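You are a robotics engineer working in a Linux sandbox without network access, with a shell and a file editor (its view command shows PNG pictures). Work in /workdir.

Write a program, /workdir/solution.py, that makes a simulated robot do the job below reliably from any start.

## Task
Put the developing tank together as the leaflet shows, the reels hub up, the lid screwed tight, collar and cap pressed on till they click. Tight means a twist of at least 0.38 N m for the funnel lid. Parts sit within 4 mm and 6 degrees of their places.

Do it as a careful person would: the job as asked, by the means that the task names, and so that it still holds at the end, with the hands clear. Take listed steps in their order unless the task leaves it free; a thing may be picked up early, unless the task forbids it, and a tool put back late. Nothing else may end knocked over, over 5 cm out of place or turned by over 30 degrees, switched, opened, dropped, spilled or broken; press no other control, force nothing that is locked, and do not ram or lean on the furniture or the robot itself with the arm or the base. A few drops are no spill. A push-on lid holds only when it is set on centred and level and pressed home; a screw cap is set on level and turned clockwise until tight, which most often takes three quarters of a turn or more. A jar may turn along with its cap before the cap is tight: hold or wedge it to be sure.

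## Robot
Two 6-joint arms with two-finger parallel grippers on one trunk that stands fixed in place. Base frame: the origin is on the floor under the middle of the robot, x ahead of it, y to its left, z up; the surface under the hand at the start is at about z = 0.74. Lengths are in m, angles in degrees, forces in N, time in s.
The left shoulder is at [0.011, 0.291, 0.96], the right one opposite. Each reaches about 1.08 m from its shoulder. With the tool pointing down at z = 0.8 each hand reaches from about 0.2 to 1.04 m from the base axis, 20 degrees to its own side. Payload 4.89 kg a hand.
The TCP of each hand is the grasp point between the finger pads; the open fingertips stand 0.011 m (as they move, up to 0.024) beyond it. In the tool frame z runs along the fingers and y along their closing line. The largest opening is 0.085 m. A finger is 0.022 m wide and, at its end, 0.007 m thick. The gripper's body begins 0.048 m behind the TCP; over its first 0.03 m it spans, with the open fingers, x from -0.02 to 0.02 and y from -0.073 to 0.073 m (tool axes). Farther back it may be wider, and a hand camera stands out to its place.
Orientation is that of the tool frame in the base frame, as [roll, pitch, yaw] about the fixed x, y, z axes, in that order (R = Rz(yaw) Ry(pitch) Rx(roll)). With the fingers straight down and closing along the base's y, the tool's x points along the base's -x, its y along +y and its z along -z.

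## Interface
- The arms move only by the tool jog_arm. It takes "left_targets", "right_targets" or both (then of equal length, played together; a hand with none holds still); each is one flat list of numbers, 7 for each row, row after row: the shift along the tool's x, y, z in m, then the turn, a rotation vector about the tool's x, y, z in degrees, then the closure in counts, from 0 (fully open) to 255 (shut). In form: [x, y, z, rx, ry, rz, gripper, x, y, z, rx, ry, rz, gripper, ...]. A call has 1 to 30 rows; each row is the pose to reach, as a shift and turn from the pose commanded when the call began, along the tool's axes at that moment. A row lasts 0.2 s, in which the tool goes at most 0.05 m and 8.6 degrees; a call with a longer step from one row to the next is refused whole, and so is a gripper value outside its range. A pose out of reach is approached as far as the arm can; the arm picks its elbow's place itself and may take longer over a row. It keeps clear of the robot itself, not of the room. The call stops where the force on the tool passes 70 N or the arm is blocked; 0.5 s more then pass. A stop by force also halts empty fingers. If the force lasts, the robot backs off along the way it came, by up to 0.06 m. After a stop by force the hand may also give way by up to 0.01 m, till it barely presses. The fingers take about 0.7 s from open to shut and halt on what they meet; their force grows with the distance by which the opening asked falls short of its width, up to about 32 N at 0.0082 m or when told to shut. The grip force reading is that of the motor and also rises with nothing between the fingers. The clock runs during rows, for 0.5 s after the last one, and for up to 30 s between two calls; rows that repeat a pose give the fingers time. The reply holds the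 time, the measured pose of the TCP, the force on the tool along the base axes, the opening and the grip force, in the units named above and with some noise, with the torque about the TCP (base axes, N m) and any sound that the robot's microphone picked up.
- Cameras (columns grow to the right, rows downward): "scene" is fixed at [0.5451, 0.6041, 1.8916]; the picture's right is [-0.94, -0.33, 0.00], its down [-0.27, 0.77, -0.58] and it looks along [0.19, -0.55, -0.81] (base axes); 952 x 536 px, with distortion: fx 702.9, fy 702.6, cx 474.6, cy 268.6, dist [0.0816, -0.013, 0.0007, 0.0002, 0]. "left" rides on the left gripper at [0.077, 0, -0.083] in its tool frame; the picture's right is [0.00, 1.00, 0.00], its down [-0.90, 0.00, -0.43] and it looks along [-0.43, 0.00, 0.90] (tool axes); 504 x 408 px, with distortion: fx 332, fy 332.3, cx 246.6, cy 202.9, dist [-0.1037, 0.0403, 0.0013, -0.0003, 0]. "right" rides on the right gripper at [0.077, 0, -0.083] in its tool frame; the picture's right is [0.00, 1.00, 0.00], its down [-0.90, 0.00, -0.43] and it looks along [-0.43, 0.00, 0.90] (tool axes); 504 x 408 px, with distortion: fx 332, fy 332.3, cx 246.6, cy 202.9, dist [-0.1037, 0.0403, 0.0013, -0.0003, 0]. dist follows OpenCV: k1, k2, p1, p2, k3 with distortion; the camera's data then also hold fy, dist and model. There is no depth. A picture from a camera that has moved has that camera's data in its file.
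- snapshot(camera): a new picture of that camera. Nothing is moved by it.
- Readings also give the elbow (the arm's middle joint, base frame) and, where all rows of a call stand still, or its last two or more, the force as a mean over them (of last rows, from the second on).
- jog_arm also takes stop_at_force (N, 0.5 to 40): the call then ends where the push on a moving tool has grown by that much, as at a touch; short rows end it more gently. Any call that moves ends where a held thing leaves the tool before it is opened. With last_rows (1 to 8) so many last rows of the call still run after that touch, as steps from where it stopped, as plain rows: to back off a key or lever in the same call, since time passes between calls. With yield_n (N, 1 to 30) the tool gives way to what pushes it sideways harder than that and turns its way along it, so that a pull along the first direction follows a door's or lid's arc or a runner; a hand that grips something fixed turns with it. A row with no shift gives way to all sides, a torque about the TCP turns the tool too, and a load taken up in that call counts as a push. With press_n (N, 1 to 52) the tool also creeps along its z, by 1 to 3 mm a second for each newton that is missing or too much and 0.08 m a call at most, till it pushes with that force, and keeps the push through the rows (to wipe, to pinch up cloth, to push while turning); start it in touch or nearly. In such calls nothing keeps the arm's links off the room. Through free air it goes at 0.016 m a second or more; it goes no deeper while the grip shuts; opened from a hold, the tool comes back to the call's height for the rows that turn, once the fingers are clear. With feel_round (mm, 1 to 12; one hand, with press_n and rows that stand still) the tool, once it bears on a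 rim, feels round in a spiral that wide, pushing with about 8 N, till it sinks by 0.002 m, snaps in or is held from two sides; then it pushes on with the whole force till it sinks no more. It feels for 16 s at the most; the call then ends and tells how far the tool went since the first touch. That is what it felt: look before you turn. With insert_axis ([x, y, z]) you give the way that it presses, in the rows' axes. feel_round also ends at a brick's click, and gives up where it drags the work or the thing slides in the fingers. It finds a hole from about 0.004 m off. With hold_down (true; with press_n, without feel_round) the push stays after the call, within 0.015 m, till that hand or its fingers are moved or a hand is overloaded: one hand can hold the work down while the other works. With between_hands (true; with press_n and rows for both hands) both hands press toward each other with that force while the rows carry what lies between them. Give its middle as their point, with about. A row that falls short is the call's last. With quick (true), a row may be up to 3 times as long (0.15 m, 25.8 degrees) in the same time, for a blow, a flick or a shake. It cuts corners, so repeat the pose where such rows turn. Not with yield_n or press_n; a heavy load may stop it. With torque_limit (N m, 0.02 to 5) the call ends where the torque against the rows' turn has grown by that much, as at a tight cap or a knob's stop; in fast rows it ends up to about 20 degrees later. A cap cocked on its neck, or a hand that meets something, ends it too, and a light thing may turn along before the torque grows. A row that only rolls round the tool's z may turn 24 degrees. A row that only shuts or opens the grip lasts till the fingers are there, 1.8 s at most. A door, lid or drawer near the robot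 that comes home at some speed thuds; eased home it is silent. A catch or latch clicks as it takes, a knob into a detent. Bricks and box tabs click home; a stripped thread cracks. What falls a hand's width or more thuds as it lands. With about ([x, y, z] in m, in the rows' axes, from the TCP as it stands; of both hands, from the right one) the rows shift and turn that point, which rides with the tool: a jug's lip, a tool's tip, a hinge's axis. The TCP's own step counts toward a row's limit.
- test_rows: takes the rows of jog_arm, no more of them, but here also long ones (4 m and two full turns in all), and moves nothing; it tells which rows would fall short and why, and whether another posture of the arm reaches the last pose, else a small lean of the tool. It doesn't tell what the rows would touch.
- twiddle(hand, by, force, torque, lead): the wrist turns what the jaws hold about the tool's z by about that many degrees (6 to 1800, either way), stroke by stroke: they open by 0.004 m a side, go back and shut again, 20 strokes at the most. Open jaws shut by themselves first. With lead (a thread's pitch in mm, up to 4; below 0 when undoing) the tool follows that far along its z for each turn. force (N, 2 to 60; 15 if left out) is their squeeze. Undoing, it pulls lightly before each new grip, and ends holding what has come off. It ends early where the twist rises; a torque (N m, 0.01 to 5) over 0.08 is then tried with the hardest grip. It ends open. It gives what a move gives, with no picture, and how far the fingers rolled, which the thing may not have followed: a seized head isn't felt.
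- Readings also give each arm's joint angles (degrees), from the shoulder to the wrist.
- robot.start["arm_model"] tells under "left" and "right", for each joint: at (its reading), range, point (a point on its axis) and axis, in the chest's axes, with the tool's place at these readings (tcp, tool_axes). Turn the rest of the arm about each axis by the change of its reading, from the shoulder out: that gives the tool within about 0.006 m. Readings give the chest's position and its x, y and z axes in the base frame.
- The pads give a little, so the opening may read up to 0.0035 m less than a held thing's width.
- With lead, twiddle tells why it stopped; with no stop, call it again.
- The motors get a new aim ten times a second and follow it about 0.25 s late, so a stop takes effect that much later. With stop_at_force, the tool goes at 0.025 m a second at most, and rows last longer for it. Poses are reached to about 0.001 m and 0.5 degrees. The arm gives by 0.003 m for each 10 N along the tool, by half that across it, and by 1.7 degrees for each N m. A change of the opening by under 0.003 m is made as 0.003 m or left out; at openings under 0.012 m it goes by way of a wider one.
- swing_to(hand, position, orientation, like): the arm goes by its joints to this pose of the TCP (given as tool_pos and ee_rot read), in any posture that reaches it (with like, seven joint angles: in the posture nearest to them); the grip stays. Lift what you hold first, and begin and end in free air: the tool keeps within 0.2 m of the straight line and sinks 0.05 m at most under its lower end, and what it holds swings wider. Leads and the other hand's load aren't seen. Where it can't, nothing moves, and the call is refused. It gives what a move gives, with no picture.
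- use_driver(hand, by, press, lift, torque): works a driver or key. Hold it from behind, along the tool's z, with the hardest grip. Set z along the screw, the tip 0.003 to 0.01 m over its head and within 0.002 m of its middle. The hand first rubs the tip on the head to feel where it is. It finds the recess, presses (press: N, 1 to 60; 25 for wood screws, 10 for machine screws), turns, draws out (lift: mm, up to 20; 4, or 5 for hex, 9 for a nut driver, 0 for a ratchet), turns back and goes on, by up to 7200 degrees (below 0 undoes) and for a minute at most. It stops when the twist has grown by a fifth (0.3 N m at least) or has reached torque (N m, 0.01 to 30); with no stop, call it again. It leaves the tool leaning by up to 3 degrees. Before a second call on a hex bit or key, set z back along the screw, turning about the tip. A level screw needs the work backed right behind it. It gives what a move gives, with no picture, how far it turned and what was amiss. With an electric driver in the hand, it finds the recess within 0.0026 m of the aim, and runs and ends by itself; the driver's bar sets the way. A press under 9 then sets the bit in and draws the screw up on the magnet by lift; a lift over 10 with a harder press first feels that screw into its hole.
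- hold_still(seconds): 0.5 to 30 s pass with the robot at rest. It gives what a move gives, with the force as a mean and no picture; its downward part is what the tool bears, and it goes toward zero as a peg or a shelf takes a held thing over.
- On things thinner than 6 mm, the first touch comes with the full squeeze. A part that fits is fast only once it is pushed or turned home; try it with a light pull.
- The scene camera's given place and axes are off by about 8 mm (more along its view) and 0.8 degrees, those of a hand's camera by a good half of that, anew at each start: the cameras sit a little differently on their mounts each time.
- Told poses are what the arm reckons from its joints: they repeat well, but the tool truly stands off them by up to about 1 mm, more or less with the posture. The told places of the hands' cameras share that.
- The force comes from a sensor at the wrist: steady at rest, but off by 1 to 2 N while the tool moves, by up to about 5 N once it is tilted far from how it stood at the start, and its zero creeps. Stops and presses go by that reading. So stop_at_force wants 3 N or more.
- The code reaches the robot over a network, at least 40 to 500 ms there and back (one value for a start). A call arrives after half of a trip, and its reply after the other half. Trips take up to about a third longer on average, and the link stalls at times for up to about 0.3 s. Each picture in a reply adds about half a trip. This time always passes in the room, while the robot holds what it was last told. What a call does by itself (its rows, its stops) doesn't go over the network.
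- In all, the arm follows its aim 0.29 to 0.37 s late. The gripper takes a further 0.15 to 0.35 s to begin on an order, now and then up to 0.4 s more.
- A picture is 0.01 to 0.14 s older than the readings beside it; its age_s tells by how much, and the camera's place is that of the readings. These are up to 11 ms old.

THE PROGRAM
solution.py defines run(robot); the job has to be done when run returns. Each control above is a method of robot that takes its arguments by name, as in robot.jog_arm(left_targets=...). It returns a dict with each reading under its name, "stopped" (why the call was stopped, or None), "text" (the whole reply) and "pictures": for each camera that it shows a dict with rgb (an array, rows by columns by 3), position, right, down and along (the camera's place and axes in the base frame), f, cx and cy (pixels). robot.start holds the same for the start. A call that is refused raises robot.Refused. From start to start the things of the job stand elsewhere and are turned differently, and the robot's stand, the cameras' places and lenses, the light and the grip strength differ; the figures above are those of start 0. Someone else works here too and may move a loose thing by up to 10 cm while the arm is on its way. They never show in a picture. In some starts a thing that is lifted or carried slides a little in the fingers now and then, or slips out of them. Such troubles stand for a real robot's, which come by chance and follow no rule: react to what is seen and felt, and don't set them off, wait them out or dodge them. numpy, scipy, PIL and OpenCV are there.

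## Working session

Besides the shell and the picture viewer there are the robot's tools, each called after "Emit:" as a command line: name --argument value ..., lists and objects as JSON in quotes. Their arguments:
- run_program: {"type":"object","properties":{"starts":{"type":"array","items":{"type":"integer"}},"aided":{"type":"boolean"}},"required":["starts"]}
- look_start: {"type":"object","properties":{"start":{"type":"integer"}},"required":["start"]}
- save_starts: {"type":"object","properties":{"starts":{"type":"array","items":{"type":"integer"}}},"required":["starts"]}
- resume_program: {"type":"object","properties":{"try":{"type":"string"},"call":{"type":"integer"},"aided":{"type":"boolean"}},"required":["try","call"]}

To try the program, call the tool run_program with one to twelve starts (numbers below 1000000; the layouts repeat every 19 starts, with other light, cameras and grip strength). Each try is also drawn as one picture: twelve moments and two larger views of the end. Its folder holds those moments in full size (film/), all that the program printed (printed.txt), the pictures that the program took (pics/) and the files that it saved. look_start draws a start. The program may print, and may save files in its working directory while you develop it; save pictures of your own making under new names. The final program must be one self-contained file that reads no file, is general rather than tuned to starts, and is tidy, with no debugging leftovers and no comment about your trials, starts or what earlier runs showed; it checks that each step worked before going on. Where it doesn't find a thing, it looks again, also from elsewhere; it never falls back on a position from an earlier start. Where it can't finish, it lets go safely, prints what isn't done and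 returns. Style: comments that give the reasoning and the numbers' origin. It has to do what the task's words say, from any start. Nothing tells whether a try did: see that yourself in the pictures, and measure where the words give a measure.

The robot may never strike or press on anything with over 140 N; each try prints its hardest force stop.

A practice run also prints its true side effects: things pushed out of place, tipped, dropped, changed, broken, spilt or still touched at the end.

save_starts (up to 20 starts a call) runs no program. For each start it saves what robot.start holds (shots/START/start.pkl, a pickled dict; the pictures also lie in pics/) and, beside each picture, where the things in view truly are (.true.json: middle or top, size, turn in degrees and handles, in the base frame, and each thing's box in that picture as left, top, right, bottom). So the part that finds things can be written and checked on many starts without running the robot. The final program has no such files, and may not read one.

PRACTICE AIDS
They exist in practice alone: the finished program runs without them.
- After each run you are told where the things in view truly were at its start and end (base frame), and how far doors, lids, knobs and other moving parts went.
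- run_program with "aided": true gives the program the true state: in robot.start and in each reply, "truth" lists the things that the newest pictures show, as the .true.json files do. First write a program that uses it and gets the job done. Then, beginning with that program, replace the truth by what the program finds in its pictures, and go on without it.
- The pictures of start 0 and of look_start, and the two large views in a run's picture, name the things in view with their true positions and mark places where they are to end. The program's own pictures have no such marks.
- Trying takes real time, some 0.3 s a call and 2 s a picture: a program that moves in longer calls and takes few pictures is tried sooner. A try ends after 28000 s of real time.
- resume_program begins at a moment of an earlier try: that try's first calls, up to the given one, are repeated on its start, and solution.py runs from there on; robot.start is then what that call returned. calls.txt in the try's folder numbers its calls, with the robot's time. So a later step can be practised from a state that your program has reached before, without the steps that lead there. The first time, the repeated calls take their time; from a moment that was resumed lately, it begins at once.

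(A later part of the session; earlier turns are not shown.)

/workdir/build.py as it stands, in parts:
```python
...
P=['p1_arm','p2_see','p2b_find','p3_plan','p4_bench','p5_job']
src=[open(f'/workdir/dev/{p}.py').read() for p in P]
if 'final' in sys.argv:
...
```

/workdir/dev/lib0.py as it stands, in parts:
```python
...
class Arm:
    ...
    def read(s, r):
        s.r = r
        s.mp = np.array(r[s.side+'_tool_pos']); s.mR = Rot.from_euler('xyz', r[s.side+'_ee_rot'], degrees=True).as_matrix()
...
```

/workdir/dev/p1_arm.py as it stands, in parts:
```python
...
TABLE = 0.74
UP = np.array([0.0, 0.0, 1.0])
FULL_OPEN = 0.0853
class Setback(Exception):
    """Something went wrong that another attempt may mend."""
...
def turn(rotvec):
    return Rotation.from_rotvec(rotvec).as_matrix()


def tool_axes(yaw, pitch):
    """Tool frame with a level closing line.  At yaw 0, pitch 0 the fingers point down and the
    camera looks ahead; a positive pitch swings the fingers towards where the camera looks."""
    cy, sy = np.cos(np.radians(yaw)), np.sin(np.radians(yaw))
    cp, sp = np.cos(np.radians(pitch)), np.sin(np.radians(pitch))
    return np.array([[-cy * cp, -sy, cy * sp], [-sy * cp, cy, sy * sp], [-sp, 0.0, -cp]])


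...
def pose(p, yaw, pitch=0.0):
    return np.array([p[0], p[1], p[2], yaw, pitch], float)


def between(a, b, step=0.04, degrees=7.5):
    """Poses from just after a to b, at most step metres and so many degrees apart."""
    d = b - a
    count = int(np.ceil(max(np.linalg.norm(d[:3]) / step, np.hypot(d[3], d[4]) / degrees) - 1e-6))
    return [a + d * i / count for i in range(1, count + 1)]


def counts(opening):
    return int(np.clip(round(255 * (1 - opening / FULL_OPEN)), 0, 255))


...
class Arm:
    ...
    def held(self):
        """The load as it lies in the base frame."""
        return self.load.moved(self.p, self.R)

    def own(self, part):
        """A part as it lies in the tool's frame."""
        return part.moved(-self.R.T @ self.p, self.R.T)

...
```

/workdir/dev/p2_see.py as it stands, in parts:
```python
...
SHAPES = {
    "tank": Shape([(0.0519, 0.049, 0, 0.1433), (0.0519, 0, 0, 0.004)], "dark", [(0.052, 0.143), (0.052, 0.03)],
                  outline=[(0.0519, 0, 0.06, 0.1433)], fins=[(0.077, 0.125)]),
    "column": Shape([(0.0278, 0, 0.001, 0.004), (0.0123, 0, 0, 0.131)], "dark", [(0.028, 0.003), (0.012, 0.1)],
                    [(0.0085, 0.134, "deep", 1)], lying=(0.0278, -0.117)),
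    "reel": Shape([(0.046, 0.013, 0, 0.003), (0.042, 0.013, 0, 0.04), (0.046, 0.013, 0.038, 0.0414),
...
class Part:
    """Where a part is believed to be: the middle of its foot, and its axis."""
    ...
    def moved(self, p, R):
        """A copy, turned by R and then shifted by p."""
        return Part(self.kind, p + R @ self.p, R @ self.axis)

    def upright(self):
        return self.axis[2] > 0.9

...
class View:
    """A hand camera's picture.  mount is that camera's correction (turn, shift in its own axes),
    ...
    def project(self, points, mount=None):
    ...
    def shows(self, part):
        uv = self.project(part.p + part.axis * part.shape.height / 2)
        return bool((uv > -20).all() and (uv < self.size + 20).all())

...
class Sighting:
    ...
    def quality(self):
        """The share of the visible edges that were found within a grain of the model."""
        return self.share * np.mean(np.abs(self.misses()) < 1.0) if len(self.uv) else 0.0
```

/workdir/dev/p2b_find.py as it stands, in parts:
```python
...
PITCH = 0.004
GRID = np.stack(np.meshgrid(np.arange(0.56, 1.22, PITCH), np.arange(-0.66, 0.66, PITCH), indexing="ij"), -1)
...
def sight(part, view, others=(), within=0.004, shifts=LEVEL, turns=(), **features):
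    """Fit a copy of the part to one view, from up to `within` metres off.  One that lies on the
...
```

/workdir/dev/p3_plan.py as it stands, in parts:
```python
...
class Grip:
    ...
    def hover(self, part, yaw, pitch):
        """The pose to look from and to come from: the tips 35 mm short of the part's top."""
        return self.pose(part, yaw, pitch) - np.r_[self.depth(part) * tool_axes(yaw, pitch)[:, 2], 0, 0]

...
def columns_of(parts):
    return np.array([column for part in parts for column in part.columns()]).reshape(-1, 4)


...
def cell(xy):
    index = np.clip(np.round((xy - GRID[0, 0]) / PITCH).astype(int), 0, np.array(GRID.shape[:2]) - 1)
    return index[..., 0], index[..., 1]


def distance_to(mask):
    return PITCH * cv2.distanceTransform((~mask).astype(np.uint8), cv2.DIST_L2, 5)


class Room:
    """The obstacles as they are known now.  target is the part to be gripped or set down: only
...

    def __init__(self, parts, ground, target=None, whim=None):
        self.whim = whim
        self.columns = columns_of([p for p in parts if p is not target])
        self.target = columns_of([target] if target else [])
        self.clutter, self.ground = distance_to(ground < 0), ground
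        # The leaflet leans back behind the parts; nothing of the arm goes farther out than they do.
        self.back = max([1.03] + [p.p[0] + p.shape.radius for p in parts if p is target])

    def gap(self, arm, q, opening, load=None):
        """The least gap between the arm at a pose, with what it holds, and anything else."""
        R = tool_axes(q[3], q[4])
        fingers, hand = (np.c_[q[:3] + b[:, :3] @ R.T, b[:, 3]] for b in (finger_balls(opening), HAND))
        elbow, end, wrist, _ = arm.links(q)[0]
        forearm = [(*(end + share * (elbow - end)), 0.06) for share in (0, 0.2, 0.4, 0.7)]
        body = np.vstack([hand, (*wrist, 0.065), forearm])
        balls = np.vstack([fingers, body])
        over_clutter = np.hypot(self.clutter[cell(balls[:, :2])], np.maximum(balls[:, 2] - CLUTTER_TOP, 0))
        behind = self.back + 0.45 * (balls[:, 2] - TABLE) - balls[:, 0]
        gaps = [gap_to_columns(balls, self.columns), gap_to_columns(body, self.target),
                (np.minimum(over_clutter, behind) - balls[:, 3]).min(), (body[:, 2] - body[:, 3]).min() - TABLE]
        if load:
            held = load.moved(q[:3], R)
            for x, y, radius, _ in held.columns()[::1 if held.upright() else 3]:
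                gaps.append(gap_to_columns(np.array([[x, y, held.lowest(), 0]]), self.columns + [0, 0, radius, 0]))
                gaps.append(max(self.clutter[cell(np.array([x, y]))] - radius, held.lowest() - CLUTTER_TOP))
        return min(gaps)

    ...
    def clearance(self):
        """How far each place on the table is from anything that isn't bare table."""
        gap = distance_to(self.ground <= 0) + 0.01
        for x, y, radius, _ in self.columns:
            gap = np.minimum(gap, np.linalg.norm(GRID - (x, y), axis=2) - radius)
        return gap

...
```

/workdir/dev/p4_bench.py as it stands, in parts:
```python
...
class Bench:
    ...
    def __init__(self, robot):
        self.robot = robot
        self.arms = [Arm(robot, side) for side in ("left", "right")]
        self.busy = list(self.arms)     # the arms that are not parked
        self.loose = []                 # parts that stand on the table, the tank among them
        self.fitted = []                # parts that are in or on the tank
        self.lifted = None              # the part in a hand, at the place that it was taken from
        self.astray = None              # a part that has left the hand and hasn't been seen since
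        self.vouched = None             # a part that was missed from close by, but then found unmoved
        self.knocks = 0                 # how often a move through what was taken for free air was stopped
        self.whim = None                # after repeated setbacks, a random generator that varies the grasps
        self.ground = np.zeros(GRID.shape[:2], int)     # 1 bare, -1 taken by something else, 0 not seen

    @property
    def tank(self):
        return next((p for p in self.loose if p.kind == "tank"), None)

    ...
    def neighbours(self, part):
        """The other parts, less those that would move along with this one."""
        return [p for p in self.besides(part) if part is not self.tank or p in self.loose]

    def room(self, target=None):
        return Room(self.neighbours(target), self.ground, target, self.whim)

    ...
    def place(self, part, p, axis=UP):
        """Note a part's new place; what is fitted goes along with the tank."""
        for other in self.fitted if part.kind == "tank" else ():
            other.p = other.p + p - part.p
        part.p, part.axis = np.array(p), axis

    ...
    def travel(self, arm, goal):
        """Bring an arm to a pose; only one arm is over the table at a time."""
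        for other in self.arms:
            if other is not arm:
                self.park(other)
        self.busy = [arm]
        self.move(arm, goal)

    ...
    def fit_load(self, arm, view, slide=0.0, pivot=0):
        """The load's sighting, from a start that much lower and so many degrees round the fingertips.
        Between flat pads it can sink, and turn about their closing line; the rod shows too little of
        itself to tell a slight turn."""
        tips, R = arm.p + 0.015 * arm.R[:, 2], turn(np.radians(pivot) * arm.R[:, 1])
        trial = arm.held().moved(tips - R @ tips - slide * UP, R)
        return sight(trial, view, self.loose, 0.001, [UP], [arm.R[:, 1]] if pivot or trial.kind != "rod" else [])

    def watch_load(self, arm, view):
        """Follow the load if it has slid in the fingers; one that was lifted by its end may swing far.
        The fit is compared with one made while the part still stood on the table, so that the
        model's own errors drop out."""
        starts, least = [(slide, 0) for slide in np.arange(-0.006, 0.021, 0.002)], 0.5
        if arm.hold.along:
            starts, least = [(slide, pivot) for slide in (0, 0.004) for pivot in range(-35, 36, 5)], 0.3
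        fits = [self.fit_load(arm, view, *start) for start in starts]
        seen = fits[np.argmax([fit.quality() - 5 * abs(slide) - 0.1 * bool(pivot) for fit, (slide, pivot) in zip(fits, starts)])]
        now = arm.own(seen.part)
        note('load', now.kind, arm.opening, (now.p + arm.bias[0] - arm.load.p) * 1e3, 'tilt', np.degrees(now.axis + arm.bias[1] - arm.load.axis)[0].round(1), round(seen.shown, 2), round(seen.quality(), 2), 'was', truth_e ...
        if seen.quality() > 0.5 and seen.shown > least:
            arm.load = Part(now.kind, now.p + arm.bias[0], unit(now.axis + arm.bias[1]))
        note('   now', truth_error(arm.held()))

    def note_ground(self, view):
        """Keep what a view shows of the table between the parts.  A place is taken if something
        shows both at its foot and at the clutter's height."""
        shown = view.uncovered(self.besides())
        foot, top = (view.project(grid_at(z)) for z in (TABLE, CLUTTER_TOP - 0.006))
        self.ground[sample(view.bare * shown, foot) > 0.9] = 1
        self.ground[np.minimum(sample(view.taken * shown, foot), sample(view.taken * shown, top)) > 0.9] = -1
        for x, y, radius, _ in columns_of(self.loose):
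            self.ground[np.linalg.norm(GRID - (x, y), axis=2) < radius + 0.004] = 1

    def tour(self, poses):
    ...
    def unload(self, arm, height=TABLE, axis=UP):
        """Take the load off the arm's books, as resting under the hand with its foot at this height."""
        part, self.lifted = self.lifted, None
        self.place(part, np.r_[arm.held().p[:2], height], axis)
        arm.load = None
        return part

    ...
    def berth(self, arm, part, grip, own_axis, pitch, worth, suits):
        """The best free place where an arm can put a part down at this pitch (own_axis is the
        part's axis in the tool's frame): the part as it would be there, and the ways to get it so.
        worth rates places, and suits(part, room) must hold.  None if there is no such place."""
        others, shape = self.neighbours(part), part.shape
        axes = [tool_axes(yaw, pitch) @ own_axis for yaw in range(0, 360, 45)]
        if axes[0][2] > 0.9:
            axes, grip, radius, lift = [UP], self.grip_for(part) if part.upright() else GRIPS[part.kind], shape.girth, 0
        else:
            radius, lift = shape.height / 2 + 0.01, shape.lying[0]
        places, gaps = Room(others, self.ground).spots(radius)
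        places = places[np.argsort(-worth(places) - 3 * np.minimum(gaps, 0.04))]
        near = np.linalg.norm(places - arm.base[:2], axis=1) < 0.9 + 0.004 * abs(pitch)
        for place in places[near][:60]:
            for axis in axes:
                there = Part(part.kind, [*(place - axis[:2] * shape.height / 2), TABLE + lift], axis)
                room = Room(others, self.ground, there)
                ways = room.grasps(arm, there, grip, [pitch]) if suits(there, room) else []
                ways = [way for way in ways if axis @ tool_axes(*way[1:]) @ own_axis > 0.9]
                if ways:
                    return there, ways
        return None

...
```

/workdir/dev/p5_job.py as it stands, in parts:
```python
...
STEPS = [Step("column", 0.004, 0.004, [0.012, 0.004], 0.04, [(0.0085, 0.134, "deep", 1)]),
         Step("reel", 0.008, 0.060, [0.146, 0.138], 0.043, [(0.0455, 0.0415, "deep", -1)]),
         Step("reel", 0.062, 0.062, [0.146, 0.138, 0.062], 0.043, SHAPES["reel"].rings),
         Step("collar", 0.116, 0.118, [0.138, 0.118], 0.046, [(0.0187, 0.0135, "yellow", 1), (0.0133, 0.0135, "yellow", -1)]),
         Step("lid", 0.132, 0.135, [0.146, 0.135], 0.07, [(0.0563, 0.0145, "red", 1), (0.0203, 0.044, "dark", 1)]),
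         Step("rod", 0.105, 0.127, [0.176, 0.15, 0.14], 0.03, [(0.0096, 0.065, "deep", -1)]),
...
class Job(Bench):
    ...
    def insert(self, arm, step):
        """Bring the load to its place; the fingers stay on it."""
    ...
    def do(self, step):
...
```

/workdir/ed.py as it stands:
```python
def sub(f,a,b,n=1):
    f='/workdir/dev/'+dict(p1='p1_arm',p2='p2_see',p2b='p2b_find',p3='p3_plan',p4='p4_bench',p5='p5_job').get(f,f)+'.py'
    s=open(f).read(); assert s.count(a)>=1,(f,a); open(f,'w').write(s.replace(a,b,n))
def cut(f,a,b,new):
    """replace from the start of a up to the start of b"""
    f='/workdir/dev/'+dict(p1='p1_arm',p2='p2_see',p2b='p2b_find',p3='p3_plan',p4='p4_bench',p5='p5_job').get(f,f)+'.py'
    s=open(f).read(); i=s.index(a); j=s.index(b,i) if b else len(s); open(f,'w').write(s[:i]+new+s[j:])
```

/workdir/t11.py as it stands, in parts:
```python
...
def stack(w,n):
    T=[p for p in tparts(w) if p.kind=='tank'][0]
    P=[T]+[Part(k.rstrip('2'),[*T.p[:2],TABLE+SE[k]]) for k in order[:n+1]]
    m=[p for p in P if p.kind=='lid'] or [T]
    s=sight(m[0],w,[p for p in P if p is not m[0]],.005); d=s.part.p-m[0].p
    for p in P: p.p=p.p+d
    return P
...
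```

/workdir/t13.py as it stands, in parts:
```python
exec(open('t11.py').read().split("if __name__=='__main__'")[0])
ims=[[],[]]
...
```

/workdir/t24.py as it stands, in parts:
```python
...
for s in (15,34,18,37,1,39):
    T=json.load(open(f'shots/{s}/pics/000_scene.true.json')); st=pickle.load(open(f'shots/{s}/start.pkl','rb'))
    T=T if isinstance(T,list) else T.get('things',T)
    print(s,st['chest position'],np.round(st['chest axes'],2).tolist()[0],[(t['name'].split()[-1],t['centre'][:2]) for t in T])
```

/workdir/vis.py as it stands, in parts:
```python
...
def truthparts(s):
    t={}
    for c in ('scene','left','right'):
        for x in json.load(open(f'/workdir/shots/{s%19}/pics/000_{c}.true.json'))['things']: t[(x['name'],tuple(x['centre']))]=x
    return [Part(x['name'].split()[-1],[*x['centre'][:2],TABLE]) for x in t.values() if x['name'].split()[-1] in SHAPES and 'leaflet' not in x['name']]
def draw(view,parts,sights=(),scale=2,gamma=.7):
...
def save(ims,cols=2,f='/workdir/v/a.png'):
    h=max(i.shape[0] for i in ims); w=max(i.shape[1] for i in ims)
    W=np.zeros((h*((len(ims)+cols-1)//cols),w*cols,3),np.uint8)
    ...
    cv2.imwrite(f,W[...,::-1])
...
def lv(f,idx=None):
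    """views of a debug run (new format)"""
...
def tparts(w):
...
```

```bash
cd /workdir; cat > dry.py <<'EOF'
"""Planner dry run: no pictures, no physics."""
import sys,glob,pickle,json,time
for p in ['p1_arm','p2_see','p2b_find','p3_plan','p4_bench','p5_job']: exec(open(f'/workdir/dev/{p}.py').read())
np.set_printoptions(precision=3,suppress=True,linewidth=200)
OUT=[]
def note(*a):
    if a[0] in ('relay','SETBACK','STEP','moved','drop'): OUT.append(' '.join(str(x) for x in a[:7]))
def log(*a): pass
print_=print
def print(*a): pass
def truthparts(s):
    t={}
    for c in ('scene','left','right'):
        for x in json.load(open(f'/workdir/shots/{s%19}/pics/000_{c}.true.json'))['things']: t[(x['name'],tuple(x['centre']))]=x
    return [Part(x['name'].split()[-1],[*x['centre'][:2],TABLE]) for x in t.values() if x['name'].split()[-1] in SHAPES]
def ground_for(s):
    fs=[f for f in sorted(glob.glob('/workdir/runs/0[12]*_start*/ground.npy')) if int(f.split('start')[1].split('/')[0])%19==s%19]
    return np.load(fs[-1])
class R:
    Refused=ZeroDivisionError
class DryArm(Arm):
    def follow(self,path,step=.04,**o):
        job=self.job
        if self.load: job.carried+=[(self.load.kind,q,self.load.moved(q[:3],tool_axes(q[3],q[4]))) for a,b in zip([self.plan,*path],path) for q in between(a,b) or [b]]
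        q=path[-1]; self.plan=self.pose=np.array(q); self.p=q[:3].copy(); self.R=tool_axes(q[3],q[4]); self.aim=self.p,self.R
        if not self.load: self.opening=FULL_OPEN*(1-self.closure/255)
        return True
    def grip(self,o): self.closure=counts(o); self.opening=o
class Dry(Job):
    def __init__(s,start,rng=None,someone=None,ground=None):
        r=R(); r.start=pickle.load(open(f'/workdir/shots/{start%19}/start.pkl','rb')); Job.__init__(s,r)
        for a in s.arms: a.__class__=DryArm; a.job=s
        s.loose=truthparts(start); s.ground=ground_for(start) if ground is None else ground; s.carried=[]; s.rng=rng; s.someone=someone; s.n=0
    def look(s,arm): pass
    def spot(s,arm,part): pass
    def grasp(s,arm,part,grip,yaw,pitch):
        arm.closure=counts(grip.opening); s.travel(arm,grip.hover(part,yaw,pitch))
        s.n+=1
        if s.someone==s.n:
            gap=s.room(part).clearance()
            for _ in range(200):
                a=s.rng.uniform(0,6.283); p=part.p+s.rng.uniform(.05,.1)*np.array([np.cos(a),np.sin(a),0])
                if gap[cell(p[:2])]>part.shape.girth+.008 and p[0]<1.09 and min(np.linalg.norm(p[:2]-a.base[:2]) for a in s.arms)<1.08: break
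            else: p=part.p
            s.place(part,p); note('moved',part.kind,p); raise Setback('moved')
        arm.follow([grip.pose(part,yaw,pitch)]); arm.closure=255; arm.opening=grip.width
        s.loose.remove(part); s.lifted,arm.load,arm.hold=part,arm.own(part),grip
    def aim_at_tank(s,arm,step):
        import types
        globals()['sight']=lambda part,*a,**k: types.SimpleNamespace(part=part,shown=0,quality=lambda:0)
        return Job.aim_at_tank(s,arm,step)
    def fasten(s,arm,step):
        s.astray=s.unload(arm,TABLE+step.seat); arm.grip(step.opening)
    def seated(s,step,view): return True
def dry(start,**k):
    OUT.clear(); j=Dry(start,**k)
    try:
        for st in STEPS: j.do(st)
        res='ok'
    except (GiveUp,Setback) as e: res='FAIL '+str(e)
    return j,res
if __name__=='__main__':
    for s in eval(sys.argv[1]):
        t=time.time(); j,res=dry(s); print_(s,res,'rows',len(j.carried),'%.0fs'%(time.time()-t),'|'.join(o.replace('relay ','') for o in OUT))
EOF
python3 dry.py "range(19)" 2>&1 | cut -c1-330
```

```text
0 ok rows 250 2s column right 15 20 20 [ 0.836 -0.108  0.74 ]|reel left 0 0 0 [0.728 0.132 0.74 ]|lid right 0 10 10 [ 0.92 -0.3   0.74]
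1 ok rows 334 3s tank right 0 0 0 [ 0.836 -0.528  0.74 ]|column right 0 10 10 [ 0.896 -0.18   0.74 ]|reel left 0 0 0 [0.668 0.192 0.74 ]|collar left 0 0 0 [0.812 0.012 0.74 ]
2 ok rows 250 2s tank left 0 0 0 [0.872 0.18  0.74 ]|collar left 0 10 10 [0.92  0.396 0.74 ]|rod right 0 0 0 [ 0.776 -0.072  0.74 ]
3 ok rows 249 2s column right -15 20 20 [ 0.896 -0.216  0.74 ]|reel left 0 0 0 [0.776 0.072 0.74 ]|reel left 0 0 0 [0.716 0.144 0.74 ]
4 ok rows 309 8s tank left 0 0 0 [ 0.8   -0.012  0.74 ]|column left 0 0 0 [0.716 0.132 0.74 ]|reel left 0 10 10 [0.896 0.18  0.74 ]|collar right -90 -40 -40 [0.848 0.12  0.74 ]
5 ok rows 254 3s column right 0 20 20 [ 0.908 -0.228  0.74 ]|collar right 45 30 30 [0.824 0.156 0.74 ]
6 ok rows 247 2s column left 0 0 0 [0.788 0.048 0.74 ]|reel right -15 20 20 [0.836 0.036 0.74 ]
7 ok rows 233 1s column right 0 10 10 [ 0.86  -0.084  0.74 ]
8 ok rows 224 1s 
9 ok rows 232 1s lid right 0 0 0 [ 0.68  -0.108  0.74 ]
10 ok rows 254 2s tank left 0 0 0 [0.836 0.084 0.74 ]|lid right 0 0 0 [ 0.776 -0.072  0.74 ]|rod right 0 0 0 [ 0.764 -0.084  0.74 ]
11 ok rows 249 2s reel left 0 10 10 [0.92  0.432 0.74 ]|lid right 0 0 0 [ 0.776 -0.072  0.74 ]|rod right 0 0 0 [ 0.74 -0.12  0.74]
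12 ok rows 277 2s tank right 30 0 0 [ 0.848 -0.12   0.74 ]|column left 0 10 10 [ 0.74  -0.012  0.74 ]|reel left 0 0 0 [0.716 0.144 0.74 ]
13 ok rows 270 2s tank left 0 0 0 [0.884 0.24  0.74 ]|lid left 0 10 10 [0.836 0.036 0.74 ]|rod right 0 0 0 [ 0.656 -0.204  0.74 ]|cap right 0 0 0 [ 0.74 -0.12  0.74]
14 ok rows 286 2s tank right 45 0 0 [0.74  0.168 0.74 ]|collar left -30 10 10 [0.896 0.192 0.74 ]|lid right 0 0 0 [ 0.776 -0.072  0.74 ]|rod right 0 0 0 [ 0.752 -0.096  0.74 ]
15 FAIL the reel is out of reach rows 58 1s 
16 ok rows 254 2s tank left 15 0 0 [0.824 0.06  0.74 ]|reel left 0 10 10 [0.92 0.3  0.74]|lid right 0 0 0 [ 0.68  -0.192  0.74 ]
17 FAIL the reel is out of reach rows 80 1s tank left 0 0 0 [0.884 0.252 0.74 ]|lid left 0 0 0 [0.836 0.084 0.74 ]
18 FAIL the cap is out of reach rows 237 2s tank left 0 0 0 [0.836 0.084 0.74 ]|column left 150 -30 -30 [0.836 0.228 0.74 ]|lid right 0 0 0 [ 0.764 -0.084  0.74 ]|rod right 0 0 0 [ 0.74 -0.12  0.74]
```

```bash
cd /workdir; cat > t25.py <<'EOF'
import json,pickle,numpy as np,cv2,sys
ims=[]
for s in eval(sys.argv[1]):
    st=pickle.load(open(f'shots/{s}/start.pkl','rb')); P=st['pictures']['scene']
    X,Y=np.meshgrid(np.arange(1.45,.55,-.002),np.arange(.75,-.75,-.002),indexing='ij')
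    pts=np.stack([X,Y,np.full(X.shape,.74)],-1)-P['position']
    c=pts@np.column_stack([P['right'],P['down'],P['along']]); x,y=c[...,0]/c[...,2],c[...,1]/c[...,2]; k=1+P['dist'][0]*(x*x+y*y)
    im=cv2.remap(P['rgb'],(P['cx']+P['f']*x*k).astype('f'),(P['cy']+P['f']*y*k).astype('f'),cv2.INTER_LINEAR)
    for x in (1.0,1.1,1.2,1.3): r=int((1.45-x)/.002); im[r,::4]=(255,0,0); cv2.putText(im,str(x),(0,r),0,.4,(255,0,0))
    cv2.putText(im,str(s),(5,20),0,.7,(0,0,255),2); ims.append(im)
W=np.vstack([np.hstack(ims[i:i+2]) for i in range(0,len(ims),2)]); cv2.imwrite('v/a.png',W[...,::-1])
EOF
python3 t25.py "[15,17,18,4]"
```

```text
(no output)
```

View /workdir/v/a.png

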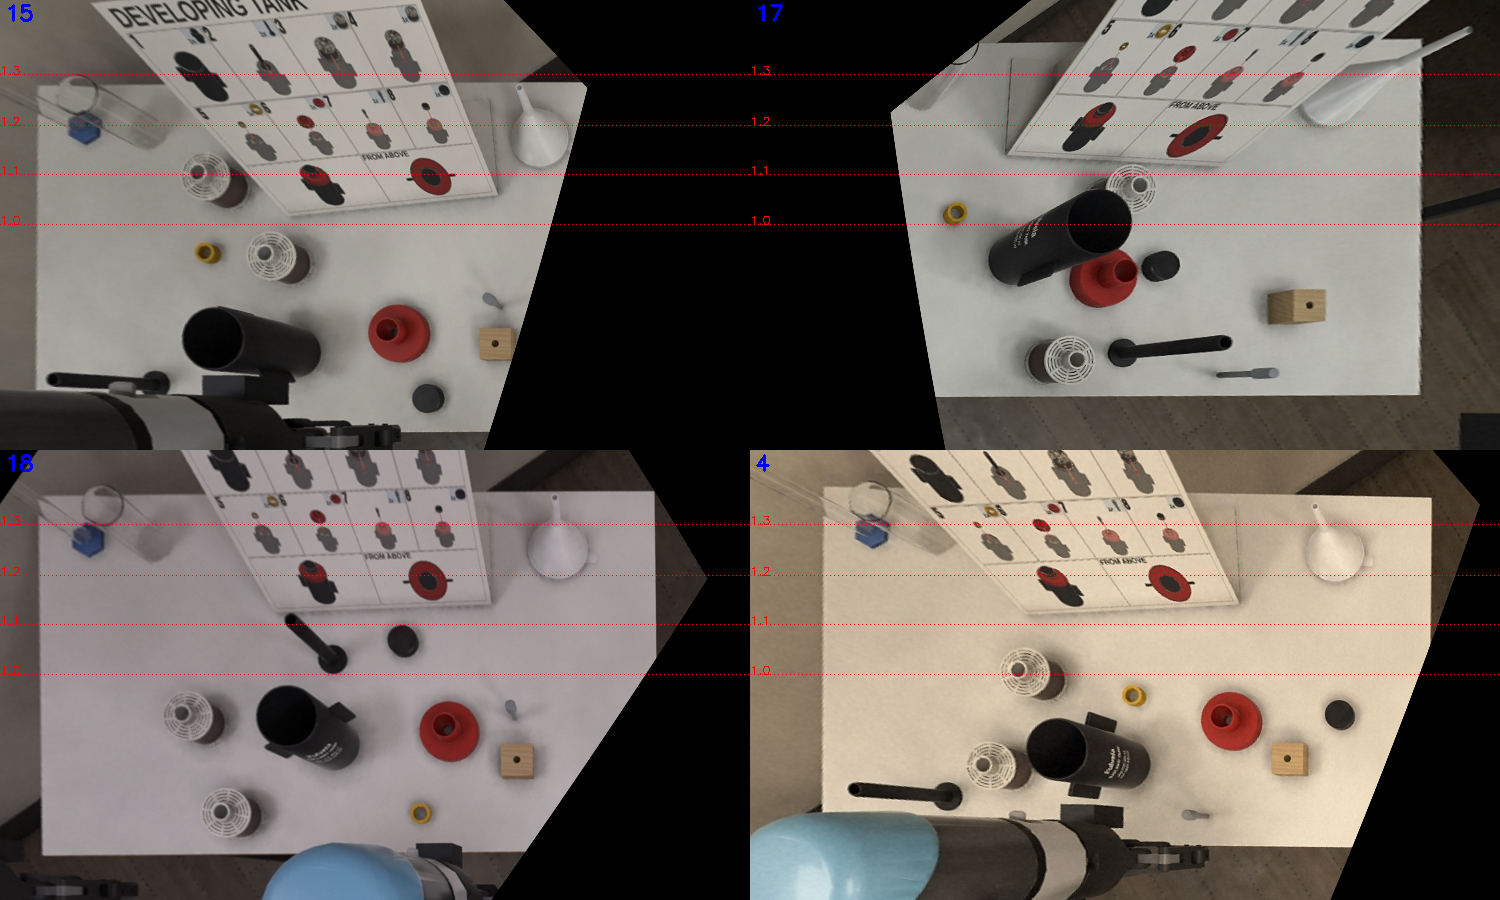

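```bash
cd /workdir; cat > /tmp/e.py <<'EOF'
import sys; sys.path.insert(0,'/workdir')
from ed import *
cut('p3','    def __init__(self, parts, ground, target=None, whim=None):','    def gap(self','''    def __init__(self, bench, parts, target=None):
        self.ground, self.back, self.whim = bench.ground, bench.back, bench.whim
        self.columns = columns_of([p for p in parts if p is not target])
        self.target = columns_of([target] if target else [])
        self.clutter = distance_to(self.ground < 0)

''')
sub('p3','behind = self.back + 0.45','behind = self.back[cell(balls[:, :2])[1]] + 0.45')
sub('p4','return Room(self.neighbours(target), self.ground, target, self.whim)','return Room(self, self.neighbours(target), target)')
sub('p4','Room(others, self.ground).spots','Room(self, others).spots')
sub('p4','Room(others, self.ground, there)','Room(self, others, there)')
sub('p4','''# 1 bare, -1 taken by something else, 0 not seen
''','''# 1 bare, -1 taken by something else, 0 not seen
        # The leaflet, which is as white as the table, leans back behind the parts.  So for each y the
        # arms go out to 1.03 m, and farther only as far as a part has stood.
        self.back = np.full(GRID.shape[1], 1.03)
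''')
sub('p4','''        for x, y, radius, _ in columns_of(self.loose):
            self.ground[np.linalg.norm(GRID - (x, y), axis=2) < radius + 0.004] = 1
''','''        self.note_parts()

    def note_parts(self):
        for x, y, radius, _ in columns_of(self.loose):
            self.ground[np.linalg.norm(GRID - (x, y), axis=2) < radius + 0.004] = 1
            self.back = np.maximum(self.back, (x + radius) * (np.abs(GRID[0, :, 1] - y) < radius + 0.06))
''')
EOF
python3 /tmp/e.py; sed -i 's/s.someone=someone; s.n=0/s.someone=someone; s.n=0; s.note_parts()/; s/s.place(part,p); note/s.place(part,p); s.note_parts(); note/' dry.py; python3 dry.py "[4,5,15,17,18]" | cut -c1-300; grep -n -B1 "^load column" runs/026_start34/log.txt | grep view | head -3; grep -n -B1 "^gripped column" runs/026_start34/log.txt | grep view; sed -n 30,60p vis.py
```

```text
4 ok rows 309 6s tank left 0 0 0 [ 0.8   -0.012  0.74 ]|column left 0 0 0 [0.716 0.132 0.74 ]|reel left 0 10 10 [0.896 0.18  0.74 ]|collar right -90 -40 -40 [0.848 0.12  0.74 ]
5 ok rows 254 3s column right 0 20 20 [ 0.908 -0.228  0.74 ]|collar right 45 30 30 [0.824 0.156 0.74 ]
15 ok rows 242 2s reel left 0 30 30 [0.92  0.444 0.74 ]|rod right 0 0 0 [ 0.74 -0.12  0.74]
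17 FAIL the reel is out of reach rows 80 1s tank left 0 0 0 [0.884 0.252 0.74 ]|lid left 0 0 0 [0.836 0.084 0.74 ]
18 ok rows 288 2s tank left 0 0 0 [0.836 0.084 0.74 ]|column left 150 -30 -30 [0.836 0.228 0.74 ]|lid right 0 0 0 [ 0.764 -0.084  0.74 ]|rod right 0 0 0 [ 0.74 -0.12  0.74]|cap right 15 40 40 [ 0.776 -0.072  0.74 ]
36-    view 12 #32
43-    view 13 #35
49-    view 14 #38
30-    view 11 #28
    for v in pickle.load(open(f,'rb')):
        a=arms[v['side']]; a.p,a.R,a.opening=v['p'],v['R'],v['opening']
        w=View(v['pic'],a); w.side=v['side']; w.truth=v.get('truth'); w.pic=v['pic']; vs.append(w)
    return vs,{k:a.mount for k,a in arms.items()}
def lv(f,idx=None):
    """views of a debug run (new format)"""
    class A: pass
    out=[]
    for i,v in enumerate(pickle.load(open(f if f.endswith('pkl') else f'/workdir/runs/{f}/views.pkl','rb'))):
        if idx is not None and i not in idx: out.append(None); continue
        a=A(); a.mount,a.opening,a.p,a.R,a.camera_at,a.camera_axes=v['mount'],v['opening'],v['p'],v['R'],v['at'],v['axes']
        w=View(v['pic'],a); w.truth=v['truth']; w.pic=v['pic']; w.call=v['call']; w.load=v['load'] and Part(*v['load']).moved(a.p,a.R); out.append(w)
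    return out
def tparts(w):
    return [Part(t['name'].split()[-1],[*t['centre'][:2],t['foot_top_z'][0]]) for t in w.truth if t['name'].split()[-1] in SHAPES]
def raw(w,scale=1.25,gamma=.6,text=''):
    im=cv2.resize((np.clip(w.rgb*.8,0,1)**gamma*255).astype(np.uint8),None,fx=scale,fy=scale,interpolation=cv2.INTER_CUBIC)
    cv2.putText(im,text,(4,16),0,.5,(255,255,0),1); return im
if __name__=="__main__" and "vis.py" in __import__("sys").argv[0]:
    import sys
    idx=[int(a) for a in sys.argv[2].split(',')]; V=lv(sys.argv[1],idx); sc=float(sys.argv[3]) if len(sys.argv)>3 else 1.25
    save([raw(V[i],sc,text=f'{i} #{V[i].call}') for i in idx],cols=int(sys.argv[4]) if len(sys.argv)>4 else 3)
```

```bash
cd /workdir; cat > t26.py <<'EOF'
import sys
exec(open('vis.py').read().split("if __name__")[0])
run=sys.argv[1]; idx=[int(a) for a in sys.argv[2].split(',')]; V=lv(run,idx); ims=[]
for i in idx:
    w=V[i]; p=min([p for p in tparts(w) if p.kind==w.load.kind],key=lambda p:np.linalg.norm(p.p-w.load.p))
    s=sight(p,w,[],.001,[UP],[w.tool_R[:,1]]); print(i,s.shown,s.share,s.quality(),(s.part.p-p.p)*1e3)
    im=draw(w,[s.part],[s],scale=4,gamma=.5); u=(w.project(p.p+p.axis*p.shape.height*.5)*4).astype(int)
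    ims.append(im[max(u[1]-450,0):u[1]+550,max(u[0]-300,0):u[0]+300])
save(ims,cols=3)
EOF
python3 t26.py 026_start34 12,14
```

```text
12 0.7370892018779343 0.8343949044585988 0.6496815286624203 [0.8043 0.0084 0.6495]
14 0.7276995305164319 0.8193548387096774 0.4193548387096774 [-0.1837 -0.0019  1.567 ]
```

View /workdir/v/a.png

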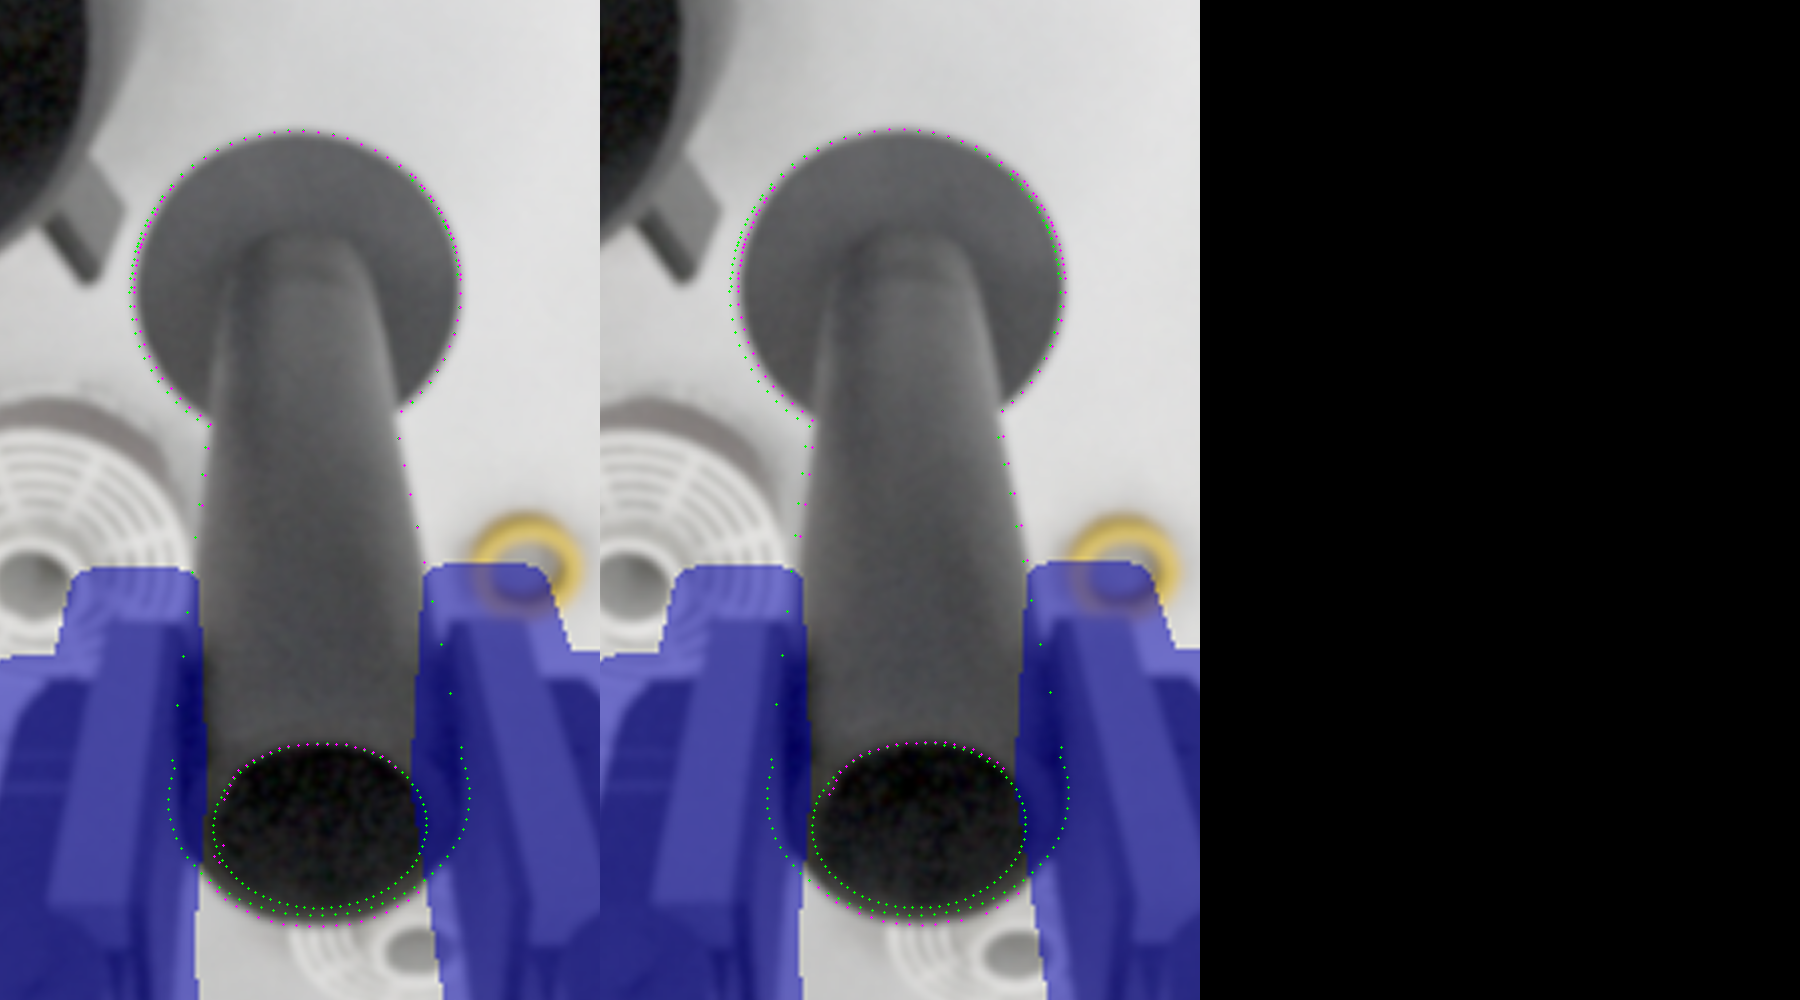

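```bash
cd /workdir; cat > t27.py <<'EOF'
import sys,glob,collections
exec(open('vis.py').read().split("if __name__")[0])
res=collections.defaultdict(list)
for d in sorted(glob.glob('runs/02[46]_start*')):
    raw_=pickle.load(open(d+'/views.pkl','rb')); idx=[i for i,v in enumerate(raw_) if v['load']]; del raw_
    V=lv(d+'/views.pkl',idx)
    for i in idx:
        w=V[i]; L=w.load; T=[t for t in w.truth if t['name'].split()[-1]==L.kind]
        if not T or not L.upright(): continue
        c=L.p+L.axis*(L.shape.height+.002)/2; t=min(T,key=lambda t:np.linalg.norm(c-t['centre']))
        if np.linalg.norm(c-t['centre'])>.02: continue
        others=[p for p in tparts(w) if abs(p.p[2]-TABLE)<.002]
        for name,sh in (('a',[UP]),('b',[UP,w.tool_R[:,1]])):
            st=np.arange(-.006,.021,.002)
            fits=[sight(L.moved(-s*UP,np.eye(3)),w,others,.001,sh,[w.tool_R[:,1]] if L.kind!='rod' else []) for s in st]
            f=fits[np.argmax([f.quality()-5*abs(s) for f,s in zip(fits,st)])]
            e=(f.part.p+f.part.axis*(L.shape.height+.002)/2-t['centre'])*1e3
            if f.shown>.5: res[L.kind,name].append((f.quality(),e[2],abs(e@w.tool_R[:,1]),abs(e@w.tool_R[:,0])))
for k in sorted(res):
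    a=np.array(res[k]); print(k,len(a),'q',np.sort(a[:,0])[:6].round(2),np.median(a[:,0]).round(2),'ez',np.percentile(a[:,1],[0,10,50,90,100]).round(1),'ey',np.percentile(a[:,2],[50,100]).round(1),'ex',np.percentile(a[:,3],[50,100]).round(1))
EOF
time python3 t27.py
```

```text
('cap', 'a') 20 q [0.94 0.98 0.98 0.98 1.   1.  ] 1.0 ez [-1.6 -1.2 -0.6 -0.2  0.1] ey [0.4 1.6] ex [0.6 2.4]
('cap', 'b') 20 q [0.96 0.98 1.   1.   1.   1.  ] 1.0 ez [-1.6 -1.2 -0.6 -0.2  0.1] ey [0.4 1.6] ex [0.6 2.4]
('collar', 'a') 28 q [0.81 0.84 0.86 0.9  0.97 0.98] 0.99 ez [-0.3  0.   0.6  0.9  1.6] ey [0.4 1.4] ex [0.5 2.4]
('collar', 'b') 28 q [0.81 0.83 0.87 0.92 0.97 0.97] 0.99 ez [-0.3  0.   0.5  0.9  1.7] ey [0.3 1.4] ex [0.5 2.4]
('column', 'a') 42 q [0.36 0.37 0.38 0.38 0.39 0.41] 0.75 ez [-1.9 -1.   0.4  2.2  9.6] ey [0.5 1.3] ex [0.3 1.5]
('column', 'b') 42 q [0.59 0.69 0.69 0.69 0.69 0.69] 0.75 ez [-1.9 -1.   0.5  1.5  2.2] ey [0.4 1.2] ex [0.3 1.5]
('lid', 'a') 48 q [0.61 0.62 0.62 0.71 0.72 0.73] 0.8 ez [-0.7  0.   0.8  1.4  2.2] ey [0.5 2. ] ex [0.4 2. ]
('lid', 'b') 48 q [0.59 0.61 0.64 0.67 0.71 0.73] 0.8 ez [-0.7  0.   0.8  1.4  2.2] ey [0.5 2. ] ex [0.4 2. ]
('reel', 'a') 63 q [0.73 0.75 0.75 0.78 0.8  0.8 ] 0.85 ez [-1.3 -0.4  0.4  0.8  1.6] ey [0.4 1.9] ex [0.4 1.5]
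('reel', 'b') 63 q [0.72 0.76 0.77 0.77 0.8  0.81] 0.85 ez [-1.3 -0.5  0.4  0.8  1.6] ey [0.4 1.8] ex [0.4 1.5]
('rod', 'a') 25 q [0.75 0.79 0.81 0.84 0.86 0.88] 0.96 ez [-1.4 -0.3  0.5  1.   1.4] ey [0.6 2. ] ex [0.4 1.4]
('rod', 'b') 25 q [0.7  0.88 0.92 0.94 0.95 0.95] 0.97 ez [-1.  -0.3  0.5  1.   1.4] ey [0.5 1.5] ex [0.4 1.4]
real	3m49.800s
user	3m48.241s
sys	0m1.128s
```

```bash
cd /workdir; cat > /tmp/e.py <<'EOF'
import sys; sys.path.insert(0,'/workdir')
from ed import *
cut('p4','        """The load\'s sighting, from a start','    def watch_load','''        """The load's sighting, from a start that much lower and so many degrees round the fingertips.
        Between flat pads it can sink, and turn about their closing line, along which they give a
        little; the rod shows too little of itself to tell a slight turn."""
        across = arm.R[:, 1]
        tips, R = arm.p + 0.015 * arm.R[:, 2], turn(np.radians(pivot) * across)
        trial = arm.held().moved(tips - R @ tips - slide * UP, R)
        return sight(trial, view, self.loose, 0.001, [UP, across], [across] if pivot or trial.kind != "rod" else [])

''')
EOF
python3 /tmp/e.py; cat > t28.py <<'EOF'
"""ground maps as they are after the survey -> v/ground_<layout>.npy"""
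import sys,glob
src=open('vis.py').read().split("if __name__")[0]; exec(src); tp=truthparts
exec(open('dry.py').read().split("if __name__")[0].replace('def truthparts','def truthparts2')); truthparts=tp
ims=[]
for s in range(19):
    fs=[f for f in sorted(glob.glob('runs/0[12]*_start*/views.pkl')) if int(f.split('start')[1].split('/')[0])%19==s]
    f=fs[-1]; log_=open(f.replace('views.pkl','log.txt')).read().split('STEP')[0]; n=log_.count('    view')
    j=Dry(s,ground=np.zeros(GRID.shape[:2],int)); raw_=pickle.load(open(f,'rb')); mounts={}
    for v in raw_: mounts[v['side']]=v['mount']
    class A: pass
    for v in raw_[:n]:
        a=A(); a.mount,a.opening,a.p,a.R,a.camera_at,a.camera_axes=mounts[v['side']],v['opening'],v['p'],v['R'],v['at'],v['axes']
        j.note_ground(View(v['pic'],a))
    np.save(f'v/ground_{s}.npy',j.ground)
    im=np.array([(255,0,0),(0,0,0),(200,200,200)],np.uint8)[j.ground+1]
    for x,y,r,_ in columns_of(j.loose): cv2.circle(im,tuple(int(k) for k in cell(np.array([x,y]))[::-1]),int(r/PITCH),(0,120,255),1)
    im=np.ascontiguousarray(im[::-1,::-1]); cv2.putText(im,str(s),(3,14),0,.5,(255,255,0)); ims.append(im); print_(s,f,n,end='; ')
save(ims,cols=4)
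EOF
python3 t28.py
```

```text
0 runs/026_start38/views.pkl 10; 1 runs/026_start39/views.pkl 10; 2 runs/026_start40/views.pkl 10; 3 runs/026_start41/views.pkl 10; 4 runs/026_start42/views.pkl 10; 5 runs/026_start43/views.pkl 10; 6 runs/025_start25/views.pkl 10; 7 runs/024_start26/views.pkl 10; 8 runs/025_start27/views.pkl 10; 9 runs/026_start28/views.pkl 10; 10 runs/024_start29/views.pkl 10; 11 runs/025_start30/views.pkl 10; 12 runs/024_start31/views.pkl 10; 13 runs/024_start32/views.pkl 10; 14 runs/026_start33/views.pkl 10; 15 runs/026_start34/views.pkl 10; 16 runs/026_start35/views.pkl 10; 17 runs/026_start36/views.pkl 10; 18 runs/026_start37/views.pkl 10; 
```

View /workdir/v/a.png

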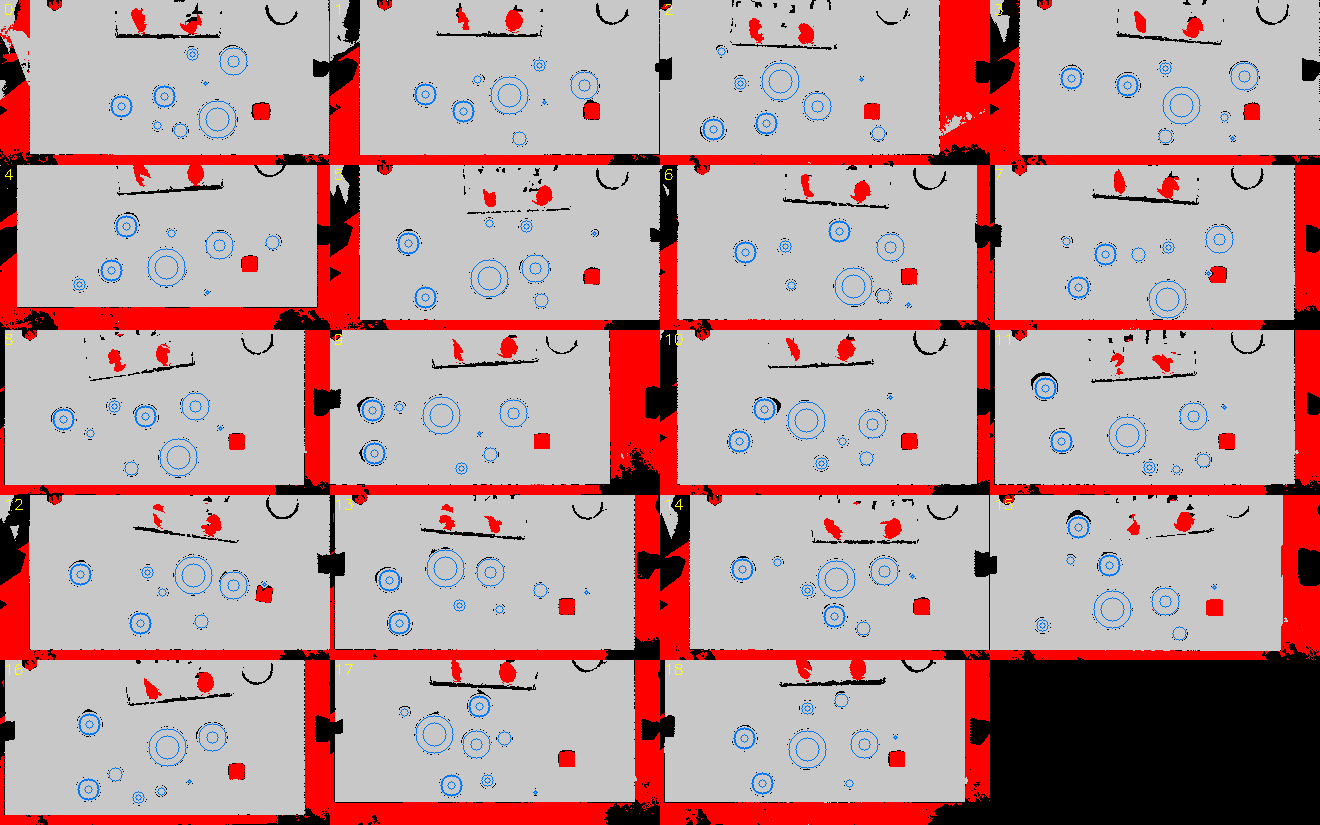

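```bash
cd /workdir; cat > /tmp/e.py <<'EOF'
import sys; sys.path.insert(0,'/workdir')
from ed import *
sub('p4','''    def note_parts(self):
        for x, y, radius, _ in columns_of(self.loose):
            self.ground[np.linalg.norm(GRID - (x, y), axis=2) < radius + 0.004] = 1
''','''    def note_parts(self):
        """The table is bare under a part, and in the narrow fringe round it that no view shows."""
        for x, y, radius, _ in columns_of(self.loose):
            self.ground[np.linalg.norm(GRID - (x, y), axis=2) < radius + np.where(self.ground < 0, 0.004, 0.02)] = 1
''')
EOF
python3 /tmp/e.py; python3 - <<'EOF'
s=open('/workdir/dry.py').read()
i=s.index('def ground_for'); j=s.index('class R:')
s=s[:i]+"def ground_for(s): return np.load(f'/workdir/v/ground_{s%19}.npy')\n"+s[j:]
open('/workdir/dry.py','w').write(s)
EOF
python3 dry.py "range(19)" 2>&1 | sed -e 's/ 0.74 *\]/]/g' -e 's/  */ /g' | cut -c1-250
```

```text
0 ok rows 250 2s column right 15 20 20 [ 0.836 -0.108 ]|reel left 0 0 0 [0.728 0.132]|lid right 0 10 10 [ 0.92 -0.3 ]
1 ok rows 271 2s tank right 0 0 0 [ 0.824 -0.06 ]|column right 0 10 10 [ 0.896 -0.192 ]|reel left 0 0 0 [0.716 0.144]|collar left -90 0 0 [0.776 0.072]
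2 ok rows 249 2s tank left 0 0 0 [0.872 0.18 ]|collar left 0 10 10 [0.92 0.408]|rod right 0 0 0 [ 0.776 -0.072 ]
3 ok rows 248 2s column right -15 20 20 [ 0.896 -0.216 ]|reel left 0 0 0 [0.776 0.072]|reel left 0 0 0 [0.716 0.144]
4 ok rows 309 7s tank left 0 0 0 [ 0.8 -0.012 ]|column left 0 0 0 [0.716 0.132]|reel left 0 10 10 [0.896 0.18 ]|collar right -90 -40 -40 [0.848 0.12 ]
5 ok rows 253 3s column right 0 20 20 [ 0.908 -0.228 ]|collar right 45 30 30 [0.824 0.156]
6 ok rows 246 2s column left 0 0 0 [0.788 0.048]|reel right -15 20 20 [0.836 0.036]
7 ok rows 233 2s column right 0 10 10 [ 0.86 -0.084 ]
8 ok rows 224 2s 
9 ok rows 232 2s lid right 0 0 0 [ 0.68 -0.108 ]
10 ok rows 251 2s tank left 0 0 0 [0.836 0.084]|lid right 0 0 0 [ 0.776 -0.072 ]|rod right 0 0 0 [ 0.764 -0.084 ]
11 ok rows 249 2s reel left 0 10 10 [0.92 0.432]|lid right 0 0 0 [ 0.776 -0.072 ]|rod right 0 0 0 [ 0.74 -0.12 ]
12 ok rows 276 2s tank right 30 0 0 [ 0.848 -0.12 ]|column left 0 10 10 [ 0.74 -0.012 ]|reel left 0 0 0 [0.716 0.144]
13 ok rows 270 2s tank left 0 0 0 [0.884 0.24 ]|lid left 0 10 10 [0.836 0.036]|rod right 0 0 0 [ 0.656 -0.204 ]|cap right 0 0 0 [ 0.74 -0.12 ]
14 ok rows 286 2s tank right 45 0 0 [0.74 0.168]|collar left -30 10 10 [0.896 0.192]|lid right 0 0 0 [ 0.776 -0.072 ]|rod right 0 0 0 [ 0.752 -0.096 ]
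15 ok rows 242 2s reel left 0 30 30 [0.908 0.24 ]|rod right 0 0 0 [ 0.74 -0.12 ]
16 ok rows 254 2s tank left 15 0 0 [0.824 0.06 ]|reel left 0 10 10 [0.92 0.3 ]|lid right 0 0 0 [ 0.68 -0.192 ]
17 FAIL the reel is out of reach rows 80 1s tank left 0 0 0 [0.884 0.252]|lid left 0 0 0 [0.836 0.084]
18 ok rows 282 3s tank left 0 0 0 [0.836 0.084]|column left 150 -30 -30 [0.836 0.228]|lid right 0 0 0 [ 0.764 -0.084 ]|rod right 0 0 0 [ 0.74 -0.12 ]|cap right 15 40 40 [ 0.776 -0.072 ]
```

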